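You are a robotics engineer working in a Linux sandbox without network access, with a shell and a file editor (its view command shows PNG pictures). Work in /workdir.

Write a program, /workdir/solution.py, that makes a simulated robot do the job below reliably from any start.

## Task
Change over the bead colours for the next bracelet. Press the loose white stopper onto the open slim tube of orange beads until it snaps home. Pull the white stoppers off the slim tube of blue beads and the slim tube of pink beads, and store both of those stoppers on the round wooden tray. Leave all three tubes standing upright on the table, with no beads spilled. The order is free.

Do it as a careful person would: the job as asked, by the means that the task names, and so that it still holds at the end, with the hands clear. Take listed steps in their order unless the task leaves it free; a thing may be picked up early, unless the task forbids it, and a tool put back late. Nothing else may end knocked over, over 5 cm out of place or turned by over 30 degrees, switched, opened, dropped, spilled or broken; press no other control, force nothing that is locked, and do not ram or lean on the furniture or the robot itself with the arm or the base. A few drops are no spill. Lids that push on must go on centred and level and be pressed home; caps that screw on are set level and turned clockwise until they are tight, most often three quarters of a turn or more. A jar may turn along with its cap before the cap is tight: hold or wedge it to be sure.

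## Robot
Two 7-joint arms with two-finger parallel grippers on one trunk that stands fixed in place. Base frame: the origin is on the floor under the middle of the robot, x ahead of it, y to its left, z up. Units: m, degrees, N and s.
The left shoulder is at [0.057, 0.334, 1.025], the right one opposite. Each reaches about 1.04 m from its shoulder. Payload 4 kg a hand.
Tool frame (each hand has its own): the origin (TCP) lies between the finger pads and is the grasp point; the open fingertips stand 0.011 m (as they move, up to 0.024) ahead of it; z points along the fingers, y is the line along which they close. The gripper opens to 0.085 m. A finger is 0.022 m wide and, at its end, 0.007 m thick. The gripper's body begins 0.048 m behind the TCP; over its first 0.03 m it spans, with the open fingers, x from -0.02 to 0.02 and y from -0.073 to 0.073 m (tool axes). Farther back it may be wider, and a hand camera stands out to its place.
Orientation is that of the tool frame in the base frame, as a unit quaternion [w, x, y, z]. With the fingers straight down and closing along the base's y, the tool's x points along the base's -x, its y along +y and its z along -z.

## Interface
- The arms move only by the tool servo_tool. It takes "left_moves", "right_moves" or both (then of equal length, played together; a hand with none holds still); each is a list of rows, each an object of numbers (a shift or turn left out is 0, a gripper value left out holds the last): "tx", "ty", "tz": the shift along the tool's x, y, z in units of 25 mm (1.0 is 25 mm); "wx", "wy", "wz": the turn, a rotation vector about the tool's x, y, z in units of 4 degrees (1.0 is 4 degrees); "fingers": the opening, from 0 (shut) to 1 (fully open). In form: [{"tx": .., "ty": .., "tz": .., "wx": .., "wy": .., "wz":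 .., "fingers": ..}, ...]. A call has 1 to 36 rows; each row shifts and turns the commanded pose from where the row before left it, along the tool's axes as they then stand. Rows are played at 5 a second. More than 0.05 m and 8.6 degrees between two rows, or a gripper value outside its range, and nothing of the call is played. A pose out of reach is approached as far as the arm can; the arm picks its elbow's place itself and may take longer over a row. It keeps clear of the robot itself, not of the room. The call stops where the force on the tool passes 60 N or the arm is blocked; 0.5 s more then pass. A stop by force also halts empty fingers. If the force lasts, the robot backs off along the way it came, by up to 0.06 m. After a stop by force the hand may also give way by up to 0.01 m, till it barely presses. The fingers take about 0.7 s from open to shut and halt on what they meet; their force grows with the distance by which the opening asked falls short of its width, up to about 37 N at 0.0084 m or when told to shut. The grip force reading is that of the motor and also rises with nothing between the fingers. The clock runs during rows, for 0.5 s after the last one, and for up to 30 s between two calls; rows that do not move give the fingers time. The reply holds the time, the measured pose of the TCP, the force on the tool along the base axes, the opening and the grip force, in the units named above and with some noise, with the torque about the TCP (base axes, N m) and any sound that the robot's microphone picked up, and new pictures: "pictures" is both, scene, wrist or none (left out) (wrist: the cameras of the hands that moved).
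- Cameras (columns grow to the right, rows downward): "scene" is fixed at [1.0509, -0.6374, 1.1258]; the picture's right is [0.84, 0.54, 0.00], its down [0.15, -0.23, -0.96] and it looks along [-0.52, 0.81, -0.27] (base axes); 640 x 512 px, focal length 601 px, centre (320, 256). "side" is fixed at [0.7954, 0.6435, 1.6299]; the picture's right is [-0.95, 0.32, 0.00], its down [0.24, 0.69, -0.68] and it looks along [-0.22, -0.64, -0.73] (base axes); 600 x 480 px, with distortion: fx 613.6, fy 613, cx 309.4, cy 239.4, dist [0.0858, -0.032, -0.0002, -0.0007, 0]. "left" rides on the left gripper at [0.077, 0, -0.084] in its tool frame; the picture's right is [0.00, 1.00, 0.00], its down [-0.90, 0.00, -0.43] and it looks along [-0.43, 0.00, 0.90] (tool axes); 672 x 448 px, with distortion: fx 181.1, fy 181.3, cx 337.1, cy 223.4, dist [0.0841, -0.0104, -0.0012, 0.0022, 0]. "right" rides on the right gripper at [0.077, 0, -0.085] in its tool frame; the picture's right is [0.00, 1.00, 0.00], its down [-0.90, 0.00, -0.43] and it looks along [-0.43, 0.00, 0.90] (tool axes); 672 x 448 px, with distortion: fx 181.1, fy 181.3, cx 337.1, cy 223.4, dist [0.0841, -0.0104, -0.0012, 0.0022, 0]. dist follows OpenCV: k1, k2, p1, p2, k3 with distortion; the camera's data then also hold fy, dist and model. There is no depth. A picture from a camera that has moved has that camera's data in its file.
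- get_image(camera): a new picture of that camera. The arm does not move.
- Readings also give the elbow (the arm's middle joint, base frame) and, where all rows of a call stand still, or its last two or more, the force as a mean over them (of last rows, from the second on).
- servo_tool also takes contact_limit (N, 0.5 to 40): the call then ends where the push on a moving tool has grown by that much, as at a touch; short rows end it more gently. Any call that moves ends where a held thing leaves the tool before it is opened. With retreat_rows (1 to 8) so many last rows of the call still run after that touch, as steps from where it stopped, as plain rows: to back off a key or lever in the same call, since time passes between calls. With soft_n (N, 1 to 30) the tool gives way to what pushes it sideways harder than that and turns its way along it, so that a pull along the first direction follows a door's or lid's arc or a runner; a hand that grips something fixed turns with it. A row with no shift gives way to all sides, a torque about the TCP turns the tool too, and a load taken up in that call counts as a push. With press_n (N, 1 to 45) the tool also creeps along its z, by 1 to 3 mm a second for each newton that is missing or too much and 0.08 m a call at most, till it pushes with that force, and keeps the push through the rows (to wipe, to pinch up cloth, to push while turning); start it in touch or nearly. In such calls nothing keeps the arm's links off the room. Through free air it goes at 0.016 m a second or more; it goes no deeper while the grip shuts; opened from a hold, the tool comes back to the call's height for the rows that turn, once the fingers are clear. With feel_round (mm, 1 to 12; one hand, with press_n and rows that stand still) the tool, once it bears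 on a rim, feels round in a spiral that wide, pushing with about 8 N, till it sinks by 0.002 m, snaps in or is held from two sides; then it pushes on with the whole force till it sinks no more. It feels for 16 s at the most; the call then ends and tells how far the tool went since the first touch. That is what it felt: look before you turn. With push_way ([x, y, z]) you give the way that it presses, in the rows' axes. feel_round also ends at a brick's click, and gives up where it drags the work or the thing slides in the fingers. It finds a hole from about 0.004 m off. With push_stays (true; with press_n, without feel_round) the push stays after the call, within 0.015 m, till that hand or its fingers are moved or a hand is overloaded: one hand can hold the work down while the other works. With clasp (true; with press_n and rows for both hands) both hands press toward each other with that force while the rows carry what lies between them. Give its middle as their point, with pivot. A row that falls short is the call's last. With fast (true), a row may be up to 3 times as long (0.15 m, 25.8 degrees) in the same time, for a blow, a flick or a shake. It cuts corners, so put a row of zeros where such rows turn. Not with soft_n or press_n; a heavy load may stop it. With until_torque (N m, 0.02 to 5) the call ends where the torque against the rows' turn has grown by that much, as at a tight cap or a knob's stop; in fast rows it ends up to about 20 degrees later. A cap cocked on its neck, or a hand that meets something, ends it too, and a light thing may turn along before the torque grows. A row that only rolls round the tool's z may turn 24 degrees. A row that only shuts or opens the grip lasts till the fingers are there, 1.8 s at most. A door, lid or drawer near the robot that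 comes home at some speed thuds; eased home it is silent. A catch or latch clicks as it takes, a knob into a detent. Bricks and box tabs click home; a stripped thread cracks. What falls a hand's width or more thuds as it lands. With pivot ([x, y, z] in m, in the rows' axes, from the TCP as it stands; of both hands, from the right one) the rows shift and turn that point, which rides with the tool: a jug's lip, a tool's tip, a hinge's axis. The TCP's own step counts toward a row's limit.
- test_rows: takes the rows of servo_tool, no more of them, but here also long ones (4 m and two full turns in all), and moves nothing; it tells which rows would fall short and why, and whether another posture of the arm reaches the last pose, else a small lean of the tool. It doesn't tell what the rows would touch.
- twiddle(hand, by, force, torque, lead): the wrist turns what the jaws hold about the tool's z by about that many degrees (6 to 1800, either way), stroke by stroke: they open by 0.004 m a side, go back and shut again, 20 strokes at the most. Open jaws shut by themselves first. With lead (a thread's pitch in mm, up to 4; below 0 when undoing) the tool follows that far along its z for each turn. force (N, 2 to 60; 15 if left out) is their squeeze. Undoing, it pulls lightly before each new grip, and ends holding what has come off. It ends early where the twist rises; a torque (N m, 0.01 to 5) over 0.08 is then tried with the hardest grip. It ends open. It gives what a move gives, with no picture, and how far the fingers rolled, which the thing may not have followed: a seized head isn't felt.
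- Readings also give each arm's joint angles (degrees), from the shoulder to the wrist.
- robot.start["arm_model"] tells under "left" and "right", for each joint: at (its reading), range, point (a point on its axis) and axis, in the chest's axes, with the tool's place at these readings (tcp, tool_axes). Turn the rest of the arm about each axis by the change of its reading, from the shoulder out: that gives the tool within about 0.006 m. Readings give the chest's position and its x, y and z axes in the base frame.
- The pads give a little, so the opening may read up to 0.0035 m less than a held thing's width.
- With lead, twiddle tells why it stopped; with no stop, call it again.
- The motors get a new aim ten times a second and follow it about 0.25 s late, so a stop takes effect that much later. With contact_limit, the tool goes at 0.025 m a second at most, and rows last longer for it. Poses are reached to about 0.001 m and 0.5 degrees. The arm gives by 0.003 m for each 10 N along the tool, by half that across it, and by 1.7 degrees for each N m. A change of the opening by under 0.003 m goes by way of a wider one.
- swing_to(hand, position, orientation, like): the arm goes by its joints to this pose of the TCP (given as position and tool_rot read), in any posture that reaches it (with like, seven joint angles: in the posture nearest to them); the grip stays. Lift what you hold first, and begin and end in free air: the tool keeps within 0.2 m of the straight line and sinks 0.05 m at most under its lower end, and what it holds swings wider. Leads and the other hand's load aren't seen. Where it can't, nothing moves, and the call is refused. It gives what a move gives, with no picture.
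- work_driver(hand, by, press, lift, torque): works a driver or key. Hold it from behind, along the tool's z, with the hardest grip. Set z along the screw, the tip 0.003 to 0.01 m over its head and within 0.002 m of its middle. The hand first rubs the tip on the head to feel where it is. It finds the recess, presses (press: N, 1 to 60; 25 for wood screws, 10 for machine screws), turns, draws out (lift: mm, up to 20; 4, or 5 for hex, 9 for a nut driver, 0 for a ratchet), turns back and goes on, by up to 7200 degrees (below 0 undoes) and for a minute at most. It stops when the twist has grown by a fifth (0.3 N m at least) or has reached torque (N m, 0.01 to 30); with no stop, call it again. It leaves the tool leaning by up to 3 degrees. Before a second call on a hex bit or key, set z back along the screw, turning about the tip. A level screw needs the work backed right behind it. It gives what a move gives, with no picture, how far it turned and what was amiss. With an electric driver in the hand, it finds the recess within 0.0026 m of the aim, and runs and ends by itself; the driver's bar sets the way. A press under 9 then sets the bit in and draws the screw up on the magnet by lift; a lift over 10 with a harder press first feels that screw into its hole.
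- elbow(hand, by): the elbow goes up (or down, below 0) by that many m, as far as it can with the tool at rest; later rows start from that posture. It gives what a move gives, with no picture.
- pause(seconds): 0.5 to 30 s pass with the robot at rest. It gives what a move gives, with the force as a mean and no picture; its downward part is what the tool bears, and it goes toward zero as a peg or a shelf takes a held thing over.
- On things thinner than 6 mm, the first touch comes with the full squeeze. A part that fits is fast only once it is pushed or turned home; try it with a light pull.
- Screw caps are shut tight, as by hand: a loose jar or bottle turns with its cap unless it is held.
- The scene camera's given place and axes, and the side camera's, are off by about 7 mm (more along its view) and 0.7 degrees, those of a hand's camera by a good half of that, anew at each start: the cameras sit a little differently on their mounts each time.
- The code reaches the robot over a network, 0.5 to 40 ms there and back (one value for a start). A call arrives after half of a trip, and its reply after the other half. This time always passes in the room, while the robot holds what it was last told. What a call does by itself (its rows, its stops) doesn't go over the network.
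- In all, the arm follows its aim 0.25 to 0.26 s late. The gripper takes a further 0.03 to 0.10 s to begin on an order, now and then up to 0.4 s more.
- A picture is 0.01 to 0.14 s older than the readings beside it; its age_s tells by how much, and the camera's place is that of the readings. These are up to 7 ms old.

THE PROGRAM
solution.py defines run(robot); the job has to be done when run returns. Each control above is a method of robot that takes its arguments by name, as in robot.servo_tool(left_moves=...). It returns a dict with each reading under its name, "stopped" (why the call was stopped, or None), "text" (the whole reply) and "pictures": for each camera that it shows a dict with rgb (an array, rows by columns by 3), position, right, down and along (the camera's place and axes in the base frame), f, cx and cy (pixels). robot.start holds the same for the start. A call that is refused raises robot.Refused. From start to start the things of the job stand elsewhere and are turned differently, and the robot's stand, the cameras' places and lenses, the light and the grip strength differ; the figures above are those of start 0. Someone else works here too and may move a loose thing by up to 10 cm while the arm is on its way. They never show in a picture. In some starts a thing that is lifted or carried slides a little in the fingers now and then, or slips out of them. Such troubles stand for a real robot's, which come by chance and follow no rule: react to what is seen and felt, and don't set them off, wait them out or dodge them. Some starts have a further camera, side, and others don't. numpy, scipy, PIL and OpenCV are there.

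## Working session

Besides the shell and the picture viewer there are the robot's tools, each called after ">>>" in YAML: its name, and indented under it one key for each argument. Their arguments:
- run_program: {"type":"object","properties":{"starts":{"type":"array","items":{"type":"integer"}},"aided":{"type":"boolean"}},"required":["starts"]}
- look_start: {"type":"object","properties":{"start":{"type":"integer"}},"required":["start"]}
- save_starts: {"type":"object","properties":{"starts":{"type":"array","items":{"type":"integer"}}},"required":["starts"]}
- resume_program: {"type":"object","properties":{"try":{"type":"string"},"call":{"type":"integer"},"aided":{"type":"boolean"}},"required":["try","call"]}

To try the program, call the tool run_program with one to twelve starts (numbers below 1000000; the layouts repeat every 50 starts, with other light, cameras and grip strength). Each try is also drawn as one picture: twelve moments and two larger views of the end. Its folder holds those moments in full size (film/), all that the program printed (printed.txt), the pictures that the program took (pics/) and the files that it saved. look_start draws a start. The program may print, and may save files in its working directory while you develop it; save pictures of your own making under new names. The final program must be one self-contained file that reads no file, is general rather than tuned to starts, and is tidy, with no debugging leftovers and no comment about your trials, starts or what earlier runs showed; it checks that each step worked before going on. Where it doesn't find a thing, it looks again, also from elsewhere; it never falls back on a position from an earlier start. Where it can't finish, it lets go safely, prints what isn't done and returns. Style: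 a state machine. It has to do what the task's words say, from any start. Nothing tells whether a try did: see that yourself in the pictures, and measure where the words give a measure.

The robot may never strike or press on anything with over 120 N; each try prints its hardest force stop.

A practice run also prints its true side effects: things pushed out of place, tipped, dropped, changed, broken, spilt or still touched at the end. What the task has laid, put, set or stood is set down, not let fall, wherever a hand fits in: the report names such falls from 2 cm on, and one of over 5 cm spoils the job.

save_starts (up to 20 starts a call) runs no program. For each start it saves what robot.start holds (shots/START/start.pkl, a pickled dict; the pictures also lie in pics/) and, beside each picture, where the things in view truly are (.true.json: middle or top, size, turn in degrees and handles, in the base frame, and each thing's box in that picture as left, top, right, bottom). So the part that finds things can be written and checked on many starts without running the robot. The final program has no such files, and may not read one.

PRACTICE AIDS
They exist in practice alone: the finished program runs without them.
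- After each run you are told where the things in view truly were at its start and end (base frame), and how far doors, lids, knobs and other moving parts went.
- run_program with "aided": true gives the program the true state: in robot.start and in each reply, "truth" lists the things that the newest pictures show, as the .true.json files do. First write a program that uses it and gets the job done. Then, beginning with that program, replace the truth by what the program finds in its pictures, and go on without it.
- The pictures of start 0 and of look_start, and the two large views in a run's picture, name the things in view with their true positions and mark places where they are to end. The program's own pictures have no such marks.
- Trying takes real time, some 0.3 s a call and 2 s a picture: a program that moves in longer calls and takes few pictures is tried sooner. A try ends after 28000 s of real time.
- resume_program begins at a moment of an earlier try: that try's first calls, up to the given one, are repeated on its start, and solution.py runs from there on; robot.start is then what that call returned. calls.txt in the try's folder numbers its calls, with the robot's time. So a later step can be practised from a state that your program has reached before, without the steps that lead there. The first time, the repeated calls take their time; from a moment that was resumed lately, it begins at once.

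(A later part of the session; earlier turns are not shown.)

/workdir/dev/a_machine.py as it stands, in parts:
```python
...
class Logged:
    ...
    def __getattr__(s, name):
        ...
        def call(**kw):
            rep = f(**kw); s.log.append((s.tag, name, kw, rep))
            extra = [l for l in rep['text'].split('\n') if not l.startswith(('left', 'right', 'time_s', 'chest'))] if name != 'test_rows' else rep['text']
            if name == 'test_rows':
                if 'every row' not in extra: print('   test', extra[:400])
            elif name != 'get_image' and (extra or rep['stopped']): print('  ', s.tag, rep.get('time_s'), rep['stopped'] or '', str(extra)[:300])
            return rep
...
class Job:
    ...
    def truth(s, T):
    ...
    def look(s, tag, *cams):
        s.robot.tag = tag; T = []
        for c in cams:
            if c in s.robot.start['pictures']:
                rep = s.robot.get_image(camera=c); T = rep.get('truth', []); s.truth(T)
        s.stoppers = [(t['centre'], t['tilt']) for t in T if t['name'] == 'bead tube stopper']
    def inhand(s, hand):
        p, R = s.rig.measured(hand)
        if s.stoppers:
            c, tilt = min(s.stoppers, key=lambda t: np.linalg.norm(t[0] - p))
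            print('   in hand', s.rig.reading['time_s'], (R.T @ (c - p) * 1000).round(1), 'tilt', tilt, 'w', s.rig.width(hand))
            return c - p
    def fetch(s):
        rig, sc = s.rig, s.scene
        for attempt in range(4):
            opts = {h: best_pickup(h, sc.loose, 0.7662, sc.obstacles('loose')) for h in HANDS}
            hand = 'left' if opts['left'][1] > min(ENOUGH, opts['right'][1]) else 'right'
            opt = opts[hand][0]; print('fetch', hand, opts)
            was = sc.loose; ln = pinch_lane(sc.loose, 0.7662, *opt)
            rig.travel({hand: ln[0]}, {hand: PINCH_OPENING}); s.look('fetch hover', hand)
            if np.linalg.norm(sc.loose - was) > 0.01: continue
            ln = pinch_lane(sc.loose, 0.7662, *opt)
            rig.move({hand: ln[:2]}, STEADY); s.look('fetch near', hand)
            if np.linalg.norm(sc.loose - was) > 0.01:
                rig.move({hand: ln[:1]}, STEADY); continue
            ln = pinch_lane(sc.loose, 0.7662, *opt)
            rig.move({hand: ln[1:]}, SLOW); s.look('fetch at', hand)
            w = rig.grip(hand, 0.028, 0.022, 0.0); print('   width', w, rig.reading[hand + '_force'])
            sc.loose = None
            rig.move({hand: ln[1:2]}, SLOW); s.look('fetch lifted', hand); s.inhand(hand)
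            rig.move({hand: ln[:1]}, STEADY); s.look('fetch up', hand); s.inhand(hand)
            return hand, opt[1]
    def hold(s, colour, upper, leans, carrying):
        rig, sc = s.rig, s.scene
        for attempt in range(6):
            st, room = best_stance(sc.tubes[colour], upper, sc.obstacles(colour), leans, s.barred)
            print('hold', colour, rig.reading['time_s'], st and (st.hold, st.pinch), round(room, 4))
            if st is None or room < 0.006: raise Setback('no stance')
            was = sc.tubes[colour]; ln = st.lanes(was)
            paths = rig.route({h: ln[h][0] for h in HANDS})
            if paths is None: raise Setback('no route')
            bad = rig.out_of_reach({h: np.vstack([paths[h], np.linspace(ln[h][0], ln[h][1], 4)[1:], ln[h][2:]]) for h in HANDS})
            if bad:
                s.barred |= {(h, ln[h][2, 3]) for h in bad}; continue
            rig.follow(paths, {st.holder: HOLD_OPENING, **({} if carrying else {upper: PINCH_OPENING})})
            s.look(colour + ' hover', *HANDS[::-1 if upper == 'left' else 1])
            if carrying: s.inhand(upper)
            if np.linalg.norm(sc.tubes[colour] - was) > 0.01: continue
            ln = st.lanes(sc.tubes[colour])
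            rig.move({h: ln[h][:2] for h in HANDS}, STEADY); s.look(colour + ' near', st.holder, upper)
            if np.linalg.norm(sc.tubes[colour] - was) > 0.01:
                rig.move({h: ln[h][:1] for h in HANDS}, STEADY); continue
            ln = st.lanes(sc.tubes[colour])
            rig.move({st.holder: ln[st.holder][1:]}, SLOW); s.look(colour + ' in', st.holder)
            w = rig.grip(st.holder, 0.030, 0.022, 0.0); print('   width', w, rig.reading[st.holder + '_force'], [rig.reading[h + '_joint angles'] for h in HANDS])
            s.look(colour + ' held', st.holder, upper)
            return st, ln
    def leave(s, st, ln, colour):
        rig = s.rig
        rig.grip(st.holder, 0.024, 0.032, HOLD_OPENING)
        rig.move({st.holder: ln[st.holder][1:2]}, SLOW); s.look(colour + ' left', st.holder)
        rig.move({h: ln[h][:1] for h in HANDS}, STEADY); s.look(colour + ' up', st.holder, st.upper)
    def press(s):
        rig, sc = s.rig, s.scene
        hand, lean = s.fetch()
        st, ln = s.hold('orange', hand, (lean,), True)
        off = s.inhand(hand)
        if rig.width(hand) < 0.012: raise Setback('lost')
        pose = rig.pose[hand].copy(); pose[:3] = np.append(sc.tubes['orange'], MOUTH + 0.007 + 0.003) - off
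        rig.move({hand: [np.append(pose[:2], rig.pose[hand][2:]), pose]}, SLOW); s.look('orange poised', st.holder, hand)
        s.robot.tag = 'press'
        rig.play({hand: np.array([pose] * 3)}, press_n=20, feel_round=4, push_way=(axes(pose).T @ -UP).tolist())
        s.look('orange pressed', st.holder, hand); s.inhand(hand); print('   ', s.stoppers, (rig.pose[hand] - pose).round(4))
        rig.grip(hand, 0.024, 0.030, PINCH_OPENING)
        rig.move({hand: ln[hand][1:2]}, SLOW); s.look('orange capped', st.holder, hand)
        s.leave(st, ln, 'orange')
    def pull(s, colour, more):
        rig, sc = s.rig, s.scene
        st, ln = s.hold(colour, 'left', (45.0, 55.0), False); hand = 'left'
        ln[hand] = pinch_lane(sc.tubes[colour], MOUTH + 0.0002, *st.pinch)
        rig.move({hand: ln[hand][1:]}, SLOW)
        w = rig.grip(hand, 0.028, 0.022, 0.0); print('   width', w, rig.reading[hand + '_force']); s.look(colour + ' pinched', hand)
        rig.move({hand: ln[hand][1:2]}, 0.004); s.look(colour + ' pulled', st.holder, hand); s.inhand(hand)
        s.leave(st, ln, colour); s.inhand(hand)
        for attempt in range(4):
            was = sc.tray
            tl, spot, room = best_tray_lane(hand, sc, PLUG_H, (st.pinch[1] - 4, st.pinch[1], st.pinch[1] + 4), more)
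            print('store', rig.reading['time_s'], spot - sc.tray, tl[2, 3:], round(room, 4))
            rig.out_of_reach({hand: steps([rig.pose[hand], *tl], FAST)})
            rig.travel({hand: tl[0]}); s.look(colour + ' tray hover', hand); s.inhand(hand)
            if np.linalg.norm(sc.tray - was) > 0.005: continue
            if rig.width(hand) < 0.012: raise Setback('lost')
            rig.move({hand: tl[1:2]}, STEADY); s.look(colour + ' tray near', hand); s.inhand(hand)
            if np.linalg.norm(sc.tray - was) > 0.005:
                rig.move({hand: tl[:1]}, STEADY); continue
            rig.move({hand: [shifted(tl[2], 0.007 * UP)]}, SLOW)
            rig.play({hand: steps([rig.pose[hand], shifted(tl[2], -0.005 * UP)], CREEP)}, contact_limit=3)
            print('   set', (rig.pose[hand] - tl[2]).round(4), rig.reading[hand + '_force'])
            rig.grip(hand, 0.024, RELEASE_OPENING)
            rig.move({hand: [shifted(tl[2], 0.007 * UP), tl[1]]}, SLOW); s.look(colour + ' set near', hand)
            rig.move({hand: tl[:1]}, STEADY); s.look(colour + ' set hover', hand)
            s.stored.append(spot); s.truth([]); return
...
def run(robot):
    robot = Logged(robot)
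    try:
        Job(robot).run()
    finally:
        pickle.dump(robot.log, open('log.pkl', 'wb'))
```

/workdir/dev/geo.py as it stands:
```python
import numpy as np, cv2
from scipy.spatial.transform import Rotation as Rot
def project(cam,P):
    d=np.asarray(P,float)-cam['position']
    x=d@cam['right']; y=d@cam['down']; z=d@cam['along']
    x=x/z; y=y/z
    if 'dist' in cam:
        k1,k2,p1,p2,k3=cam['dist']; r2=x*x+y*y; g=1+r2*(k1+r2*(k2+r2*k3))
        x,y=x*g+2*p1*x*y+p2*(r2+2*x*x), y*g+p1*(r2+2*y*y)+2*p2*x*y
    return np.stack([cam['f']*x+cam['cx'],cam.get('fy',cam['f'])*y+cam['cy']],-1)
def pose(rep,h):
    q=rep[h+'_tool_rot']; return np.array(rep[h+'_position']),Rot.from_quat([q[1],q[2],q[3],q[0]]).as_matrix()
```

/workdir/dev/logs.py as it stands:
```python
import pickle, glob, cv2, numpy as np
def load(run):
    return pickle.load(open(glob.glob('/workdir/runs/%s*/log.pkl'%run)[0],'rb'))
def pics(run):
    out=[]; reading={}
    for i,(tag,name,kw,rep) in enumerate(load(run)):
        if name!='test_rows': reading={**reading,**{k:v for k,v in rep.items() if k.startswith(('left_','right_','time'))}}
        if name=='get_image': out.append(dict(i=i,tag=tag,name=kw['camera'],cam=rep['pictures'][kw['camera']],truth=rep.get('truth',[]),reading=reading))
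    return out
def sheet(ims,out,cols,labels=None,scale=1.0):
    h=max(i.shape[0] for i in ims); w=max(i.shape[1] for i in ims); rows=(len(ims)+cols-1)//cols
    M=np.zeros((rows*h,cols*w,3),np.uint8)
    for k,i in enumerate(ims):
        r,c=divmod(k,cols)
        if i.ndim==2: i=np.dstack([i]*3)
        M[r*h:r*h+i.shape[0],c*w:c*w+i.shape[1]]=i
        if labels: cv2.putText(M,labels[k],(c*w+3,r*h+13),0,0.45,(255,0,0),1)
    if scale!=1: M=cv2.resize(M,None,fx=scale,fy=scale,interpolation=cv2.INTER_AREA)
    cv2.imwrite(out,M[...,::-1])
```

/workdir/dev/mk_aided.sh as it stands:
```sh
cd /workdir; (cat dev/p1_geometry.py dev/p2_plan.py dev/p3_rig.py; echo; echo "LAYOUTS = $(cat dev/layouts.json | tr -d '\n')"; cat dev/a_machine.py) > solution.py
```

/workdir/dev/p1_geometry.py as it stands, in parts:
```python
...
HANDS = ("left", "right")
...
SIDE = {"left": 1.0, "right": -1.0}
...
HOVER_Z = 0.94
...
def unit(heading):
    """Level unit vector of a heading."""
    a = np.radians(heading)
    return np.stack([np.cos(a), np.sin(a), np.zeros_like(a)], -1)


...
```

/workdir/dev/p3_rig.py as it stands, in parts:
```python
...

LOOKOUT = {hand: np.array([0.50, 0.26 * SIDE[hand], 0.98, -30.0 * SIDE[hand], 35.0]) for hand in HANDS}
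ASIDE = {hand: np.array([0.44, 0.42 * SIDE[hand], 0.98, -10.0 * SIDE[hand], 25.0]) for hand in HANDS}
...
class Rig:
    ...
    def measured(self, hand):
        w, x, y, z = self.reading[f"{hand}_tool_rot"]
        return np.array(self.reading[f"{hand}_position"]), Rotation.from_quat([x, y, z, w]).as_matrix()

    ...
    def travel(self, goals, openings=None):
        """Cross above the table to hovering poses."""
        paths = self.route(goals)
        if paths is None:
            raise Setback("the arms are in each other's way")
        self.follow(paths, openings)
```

View /workdir/dev/m1.png

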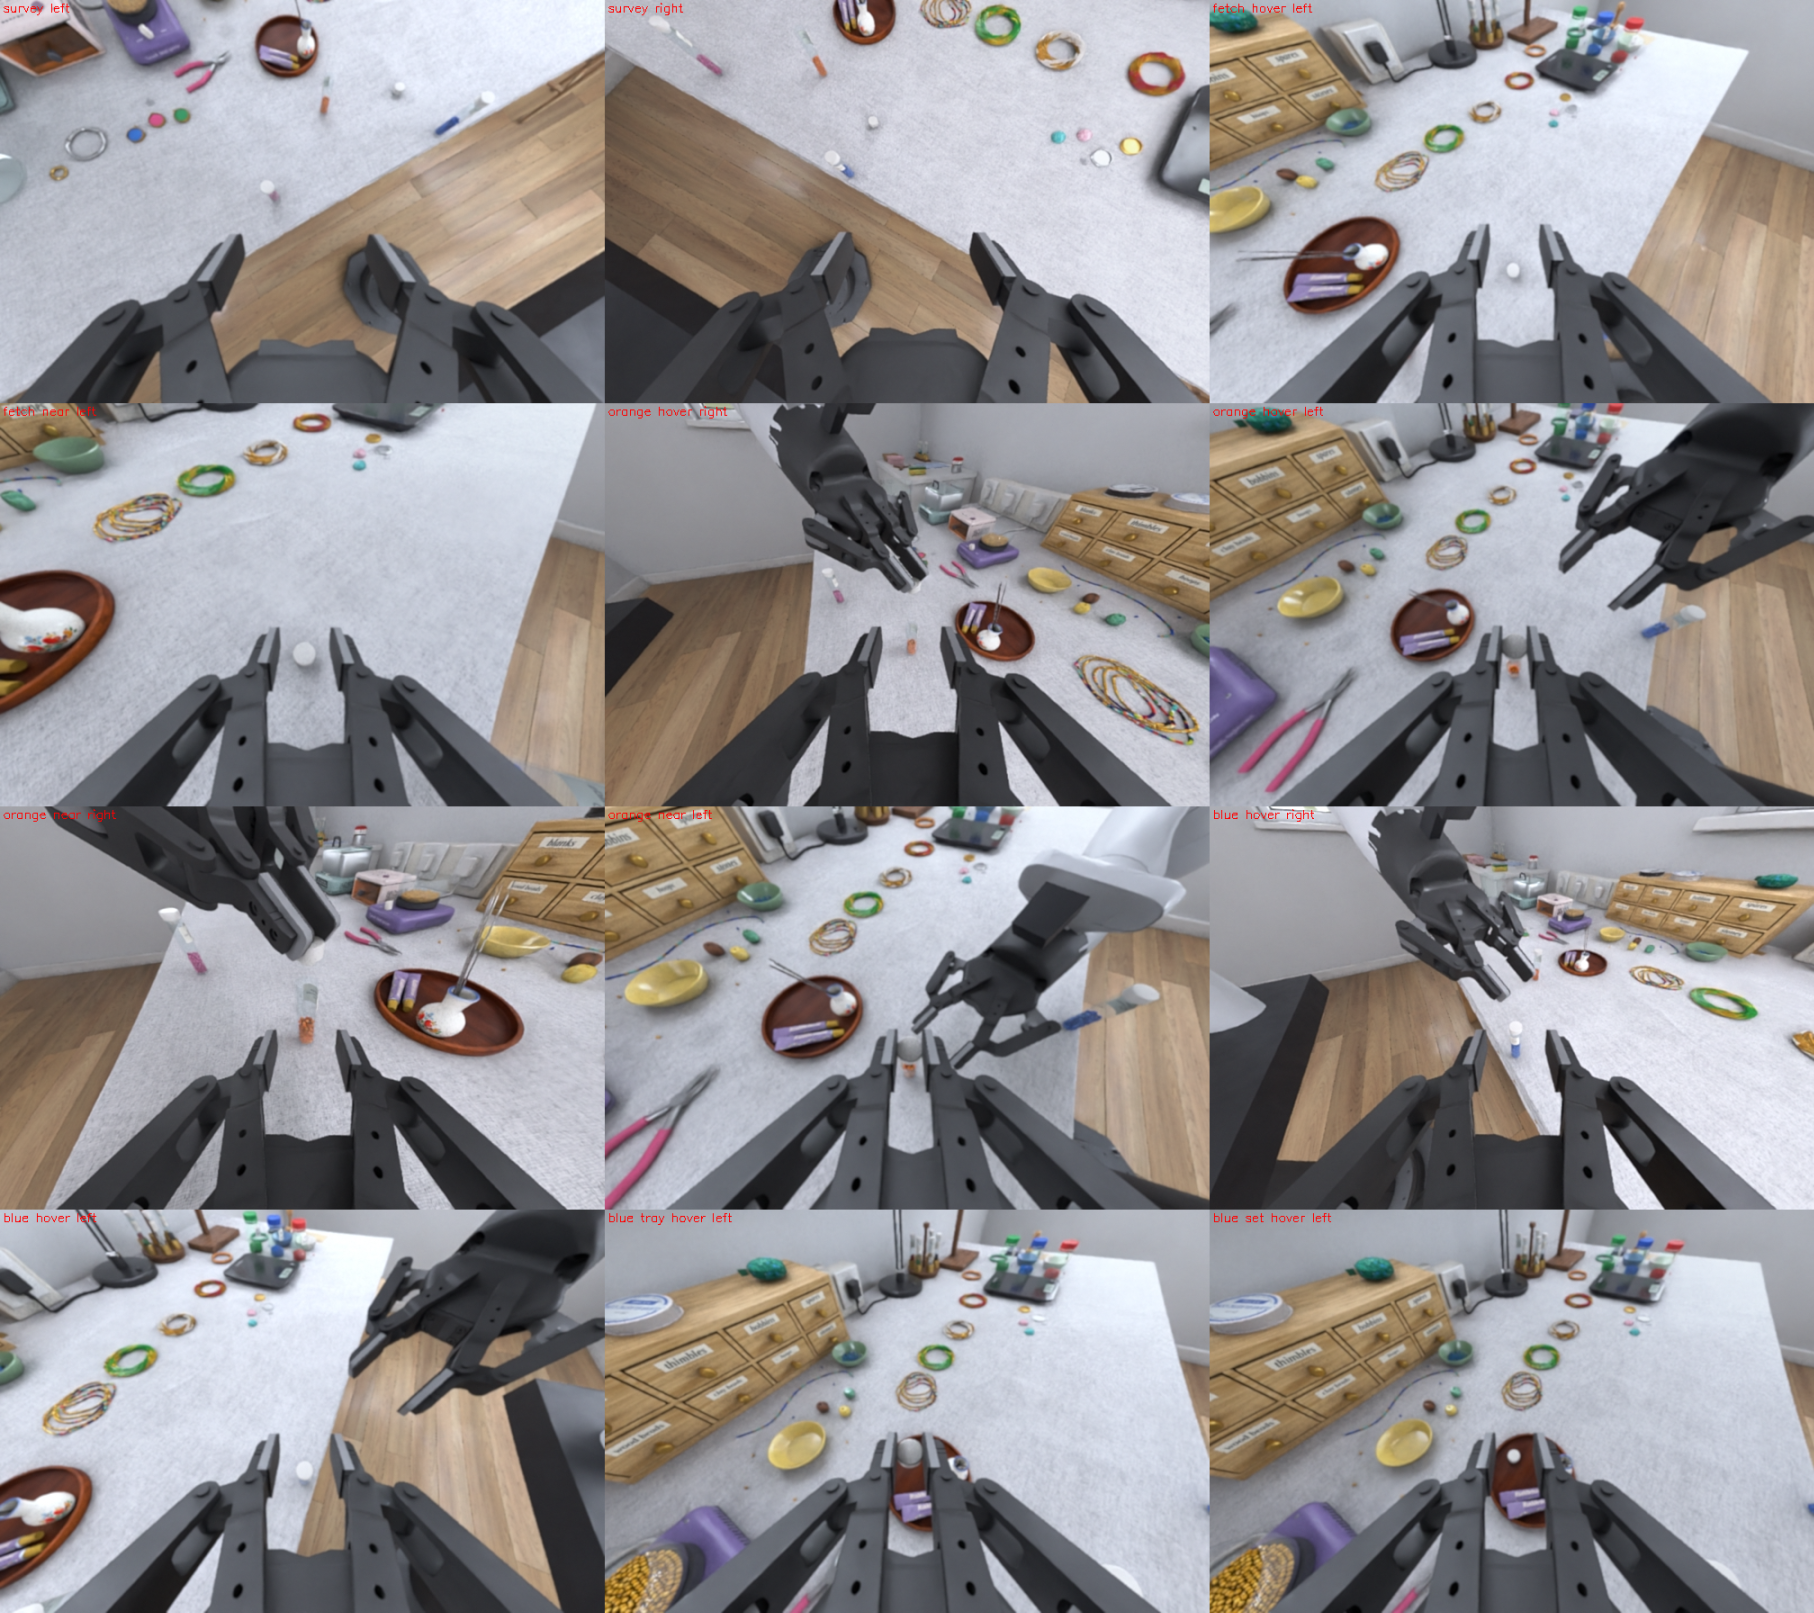

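```bash
cd /workdir/dev; python3 - <<'EOF'
from logs import *
from geo import *
import math
P=pics('006')
def tip(o): return math.sqrt(0.0575 ** 2 - (o / 2 - 0.0057) ** 2) - 0.033
ims=[];lab=[]
for p in P:
    if p['i'] in (3,4,8,23,24,51):
        h=p['name']; t,R=pose(p['reading'],h); w=p['reading'][h+'_width']; S=5
        x0,y0=225,225
        im=cv2.resize(p['cam']['rgb'][y0:y0+110,x0:x0+225],None,fx=S,fy=S,interpolation=cv2.INTER_CUBIC)
        im=(255*(im/255.)**0.7).astype(np.uint8)
        for s in (-1,1):
            for x in (-.011,.011):
                for y in (w/2,w/2+.0075):
                    for z in (tip(w),tip(w)-.0375):
                        u=project(p['cam'],t+R@[x,s*y,z]); cv2.circle(im,(int((u[0]-x0+.5)*S),int((u[1]-y0+.5)*S)),2,(255,0,0),-1)
        ims.append(im); lab.append(p['tag']+' '+h+' %.4f'%w)
sheet(ims,'m1.png',2,lab,0.85)
EOF
```

```text
(no output)
```

View /workdir/dev/m1.png

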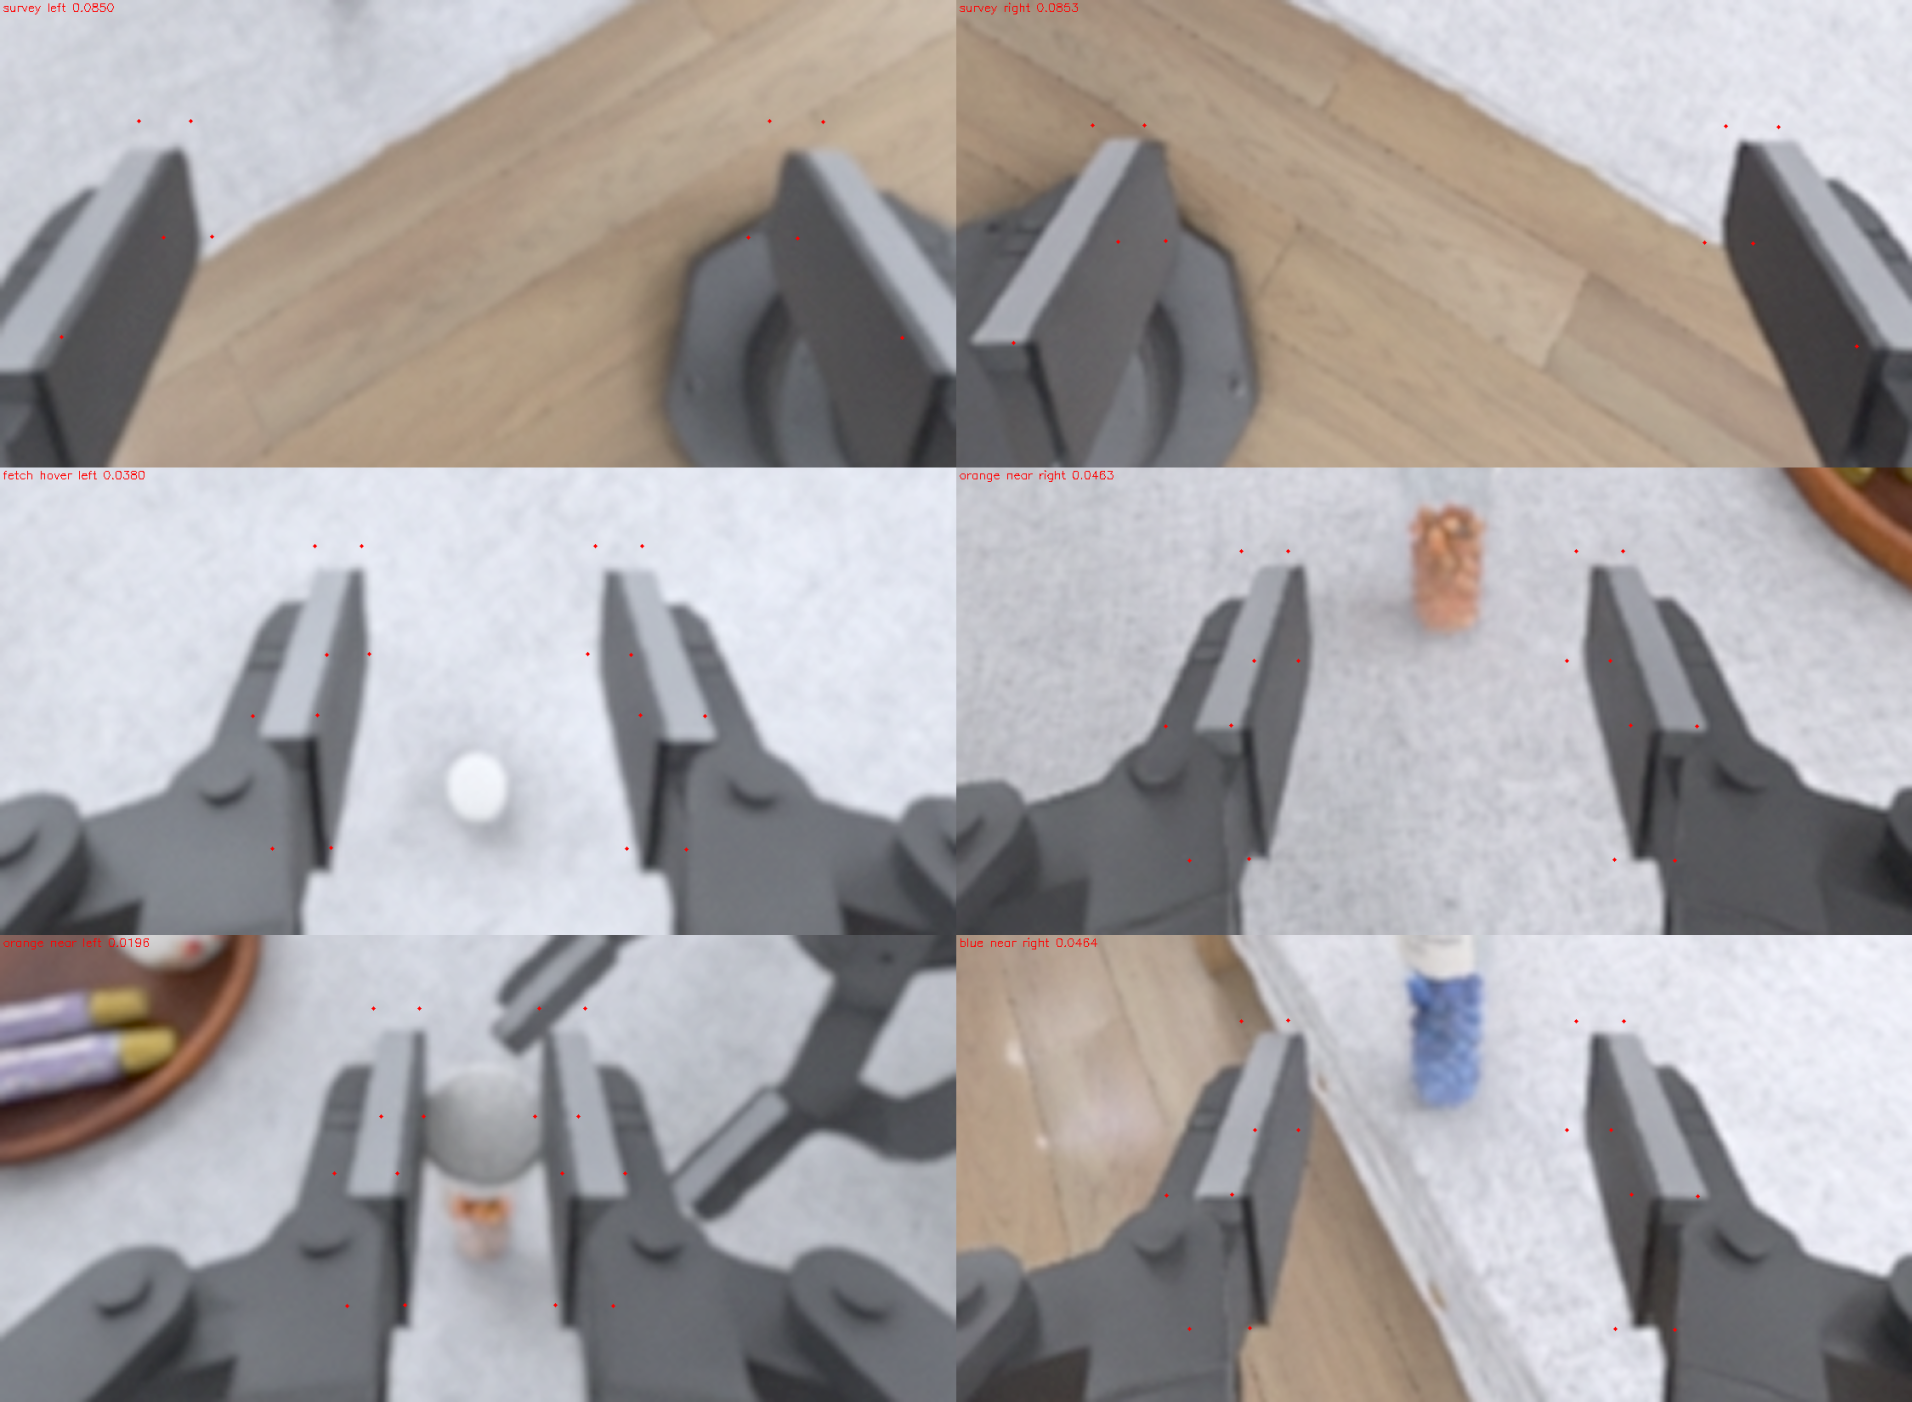

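```bash
cd /workdir; python3 - <<'EOF'
s=open('dev/p3_rig.py').read()
s=s.replace("np.array([0.50, 0.26 * SIDE[hand], 0.98, -30.0 * SIDE[hand], 35.0])","np.array([0.47, 0.24 * SIDE[hand], 0.97, -42.0 * SIDE[hand], 48.0])")
open('dev/p3_rig.py','w').write(s)
s=open('dev/a_machine.py').read()
s=s.replace("; s.look('fetch at', hand)","").replace("; s.look(colour + ' in', st.holder)","").replace("; s.look(colour + ' left', st.holder)","").replace("; s.look(colour + ' pinched', hand)","")
s=s.replace("s.look('orange pressed', st.holder, hand); ","").replace("s.look(colour + ' up', st.holder, st.upper)","s.look(colour + ' up', st.holder)")
s=s.replace("; s.look('fetch up', hand); s.inhand(hand)","; s.inhand(hand)")
s=s.replace("""        for attempt in range(4):
            was = sc.tray
""","""        for attempt in range(4):
            rig.travel({hand: np.array([*(sc.tray - 0.12 * unit(-50.0)[:2]), HOVER_Z, -50.0, 42.0])}); s.look(colour + ' tray look', hand); s.inhand(hand)
            was = sc.tray
""")
s=s.replace("; s.look(colour + ' tray hover', hand); s.inhand(hand)","; s.truth(rig.reading['truth']); s.inhand(hand)").replace("; s.look(colour + ' set near', hand)","")
s=s.replace("""        p, R = s.rig.measured(hand)
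""","""        p, R = s.rig.measured(hand)
        s.stoppers = [(t['centre'], t['tilt']) for t in s.rig.reading.get('truth', []) + s.T if t['name'] == 'bead tube stopper']
""").replace("""        s.stoppers = [(t['centre'], t['tilt']) for t in T if t['name'] == 'bead tube stopper']
    def inhand""","""        s.stoppers = [(t['centre'], t['tilt']) for t in T if t['name'] == 'bead tube stopper']; s.rig.reading['truth'] = T; s.T = []
    def inhand""")
s=s.replace("print('  ', s.tag, rep.get('time_s'), rep['stopped'] or '', str(extra)[:300])","print('  ', s.tag, rep.get('time_s'), str([e[:70] for e in extra]))")
s=s.replace("rig.reading[st.holder + '_force'], [rig.reading[h + '_joint angles'] for h in HANDS])","rig.reading[st.holder + '_force'])")
s=s.replace("print('fetch', hand, opts)","print('fetch', hand, np.array(opt), round(opts[hand][1], 4))").replace("st and (st.hold, st.pinch)","st and np.array([*st.hold, *st.pinch])")
s=s.replace("    finally:\n        pickle.dump","    finally:\n        print('\\n' * 25)\n        pickle.dump")
open('dev/a_machine.py','w').write(s)
EOF
python3 dev/t_route.py | grep -E "NONE|left"; sh dev/mk_aided.sh
```

```text
{'left': np.float64(0.041270030280240066), 'right': np.float64(0.041270030280240066)} [0.299 0.394 1.177] 0.11246853514590255
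34 [10, 6, 'NONE[0.217, 0.06]', 9, 'NONE[0.096, 0.22]', 8, 10] 0.1
```

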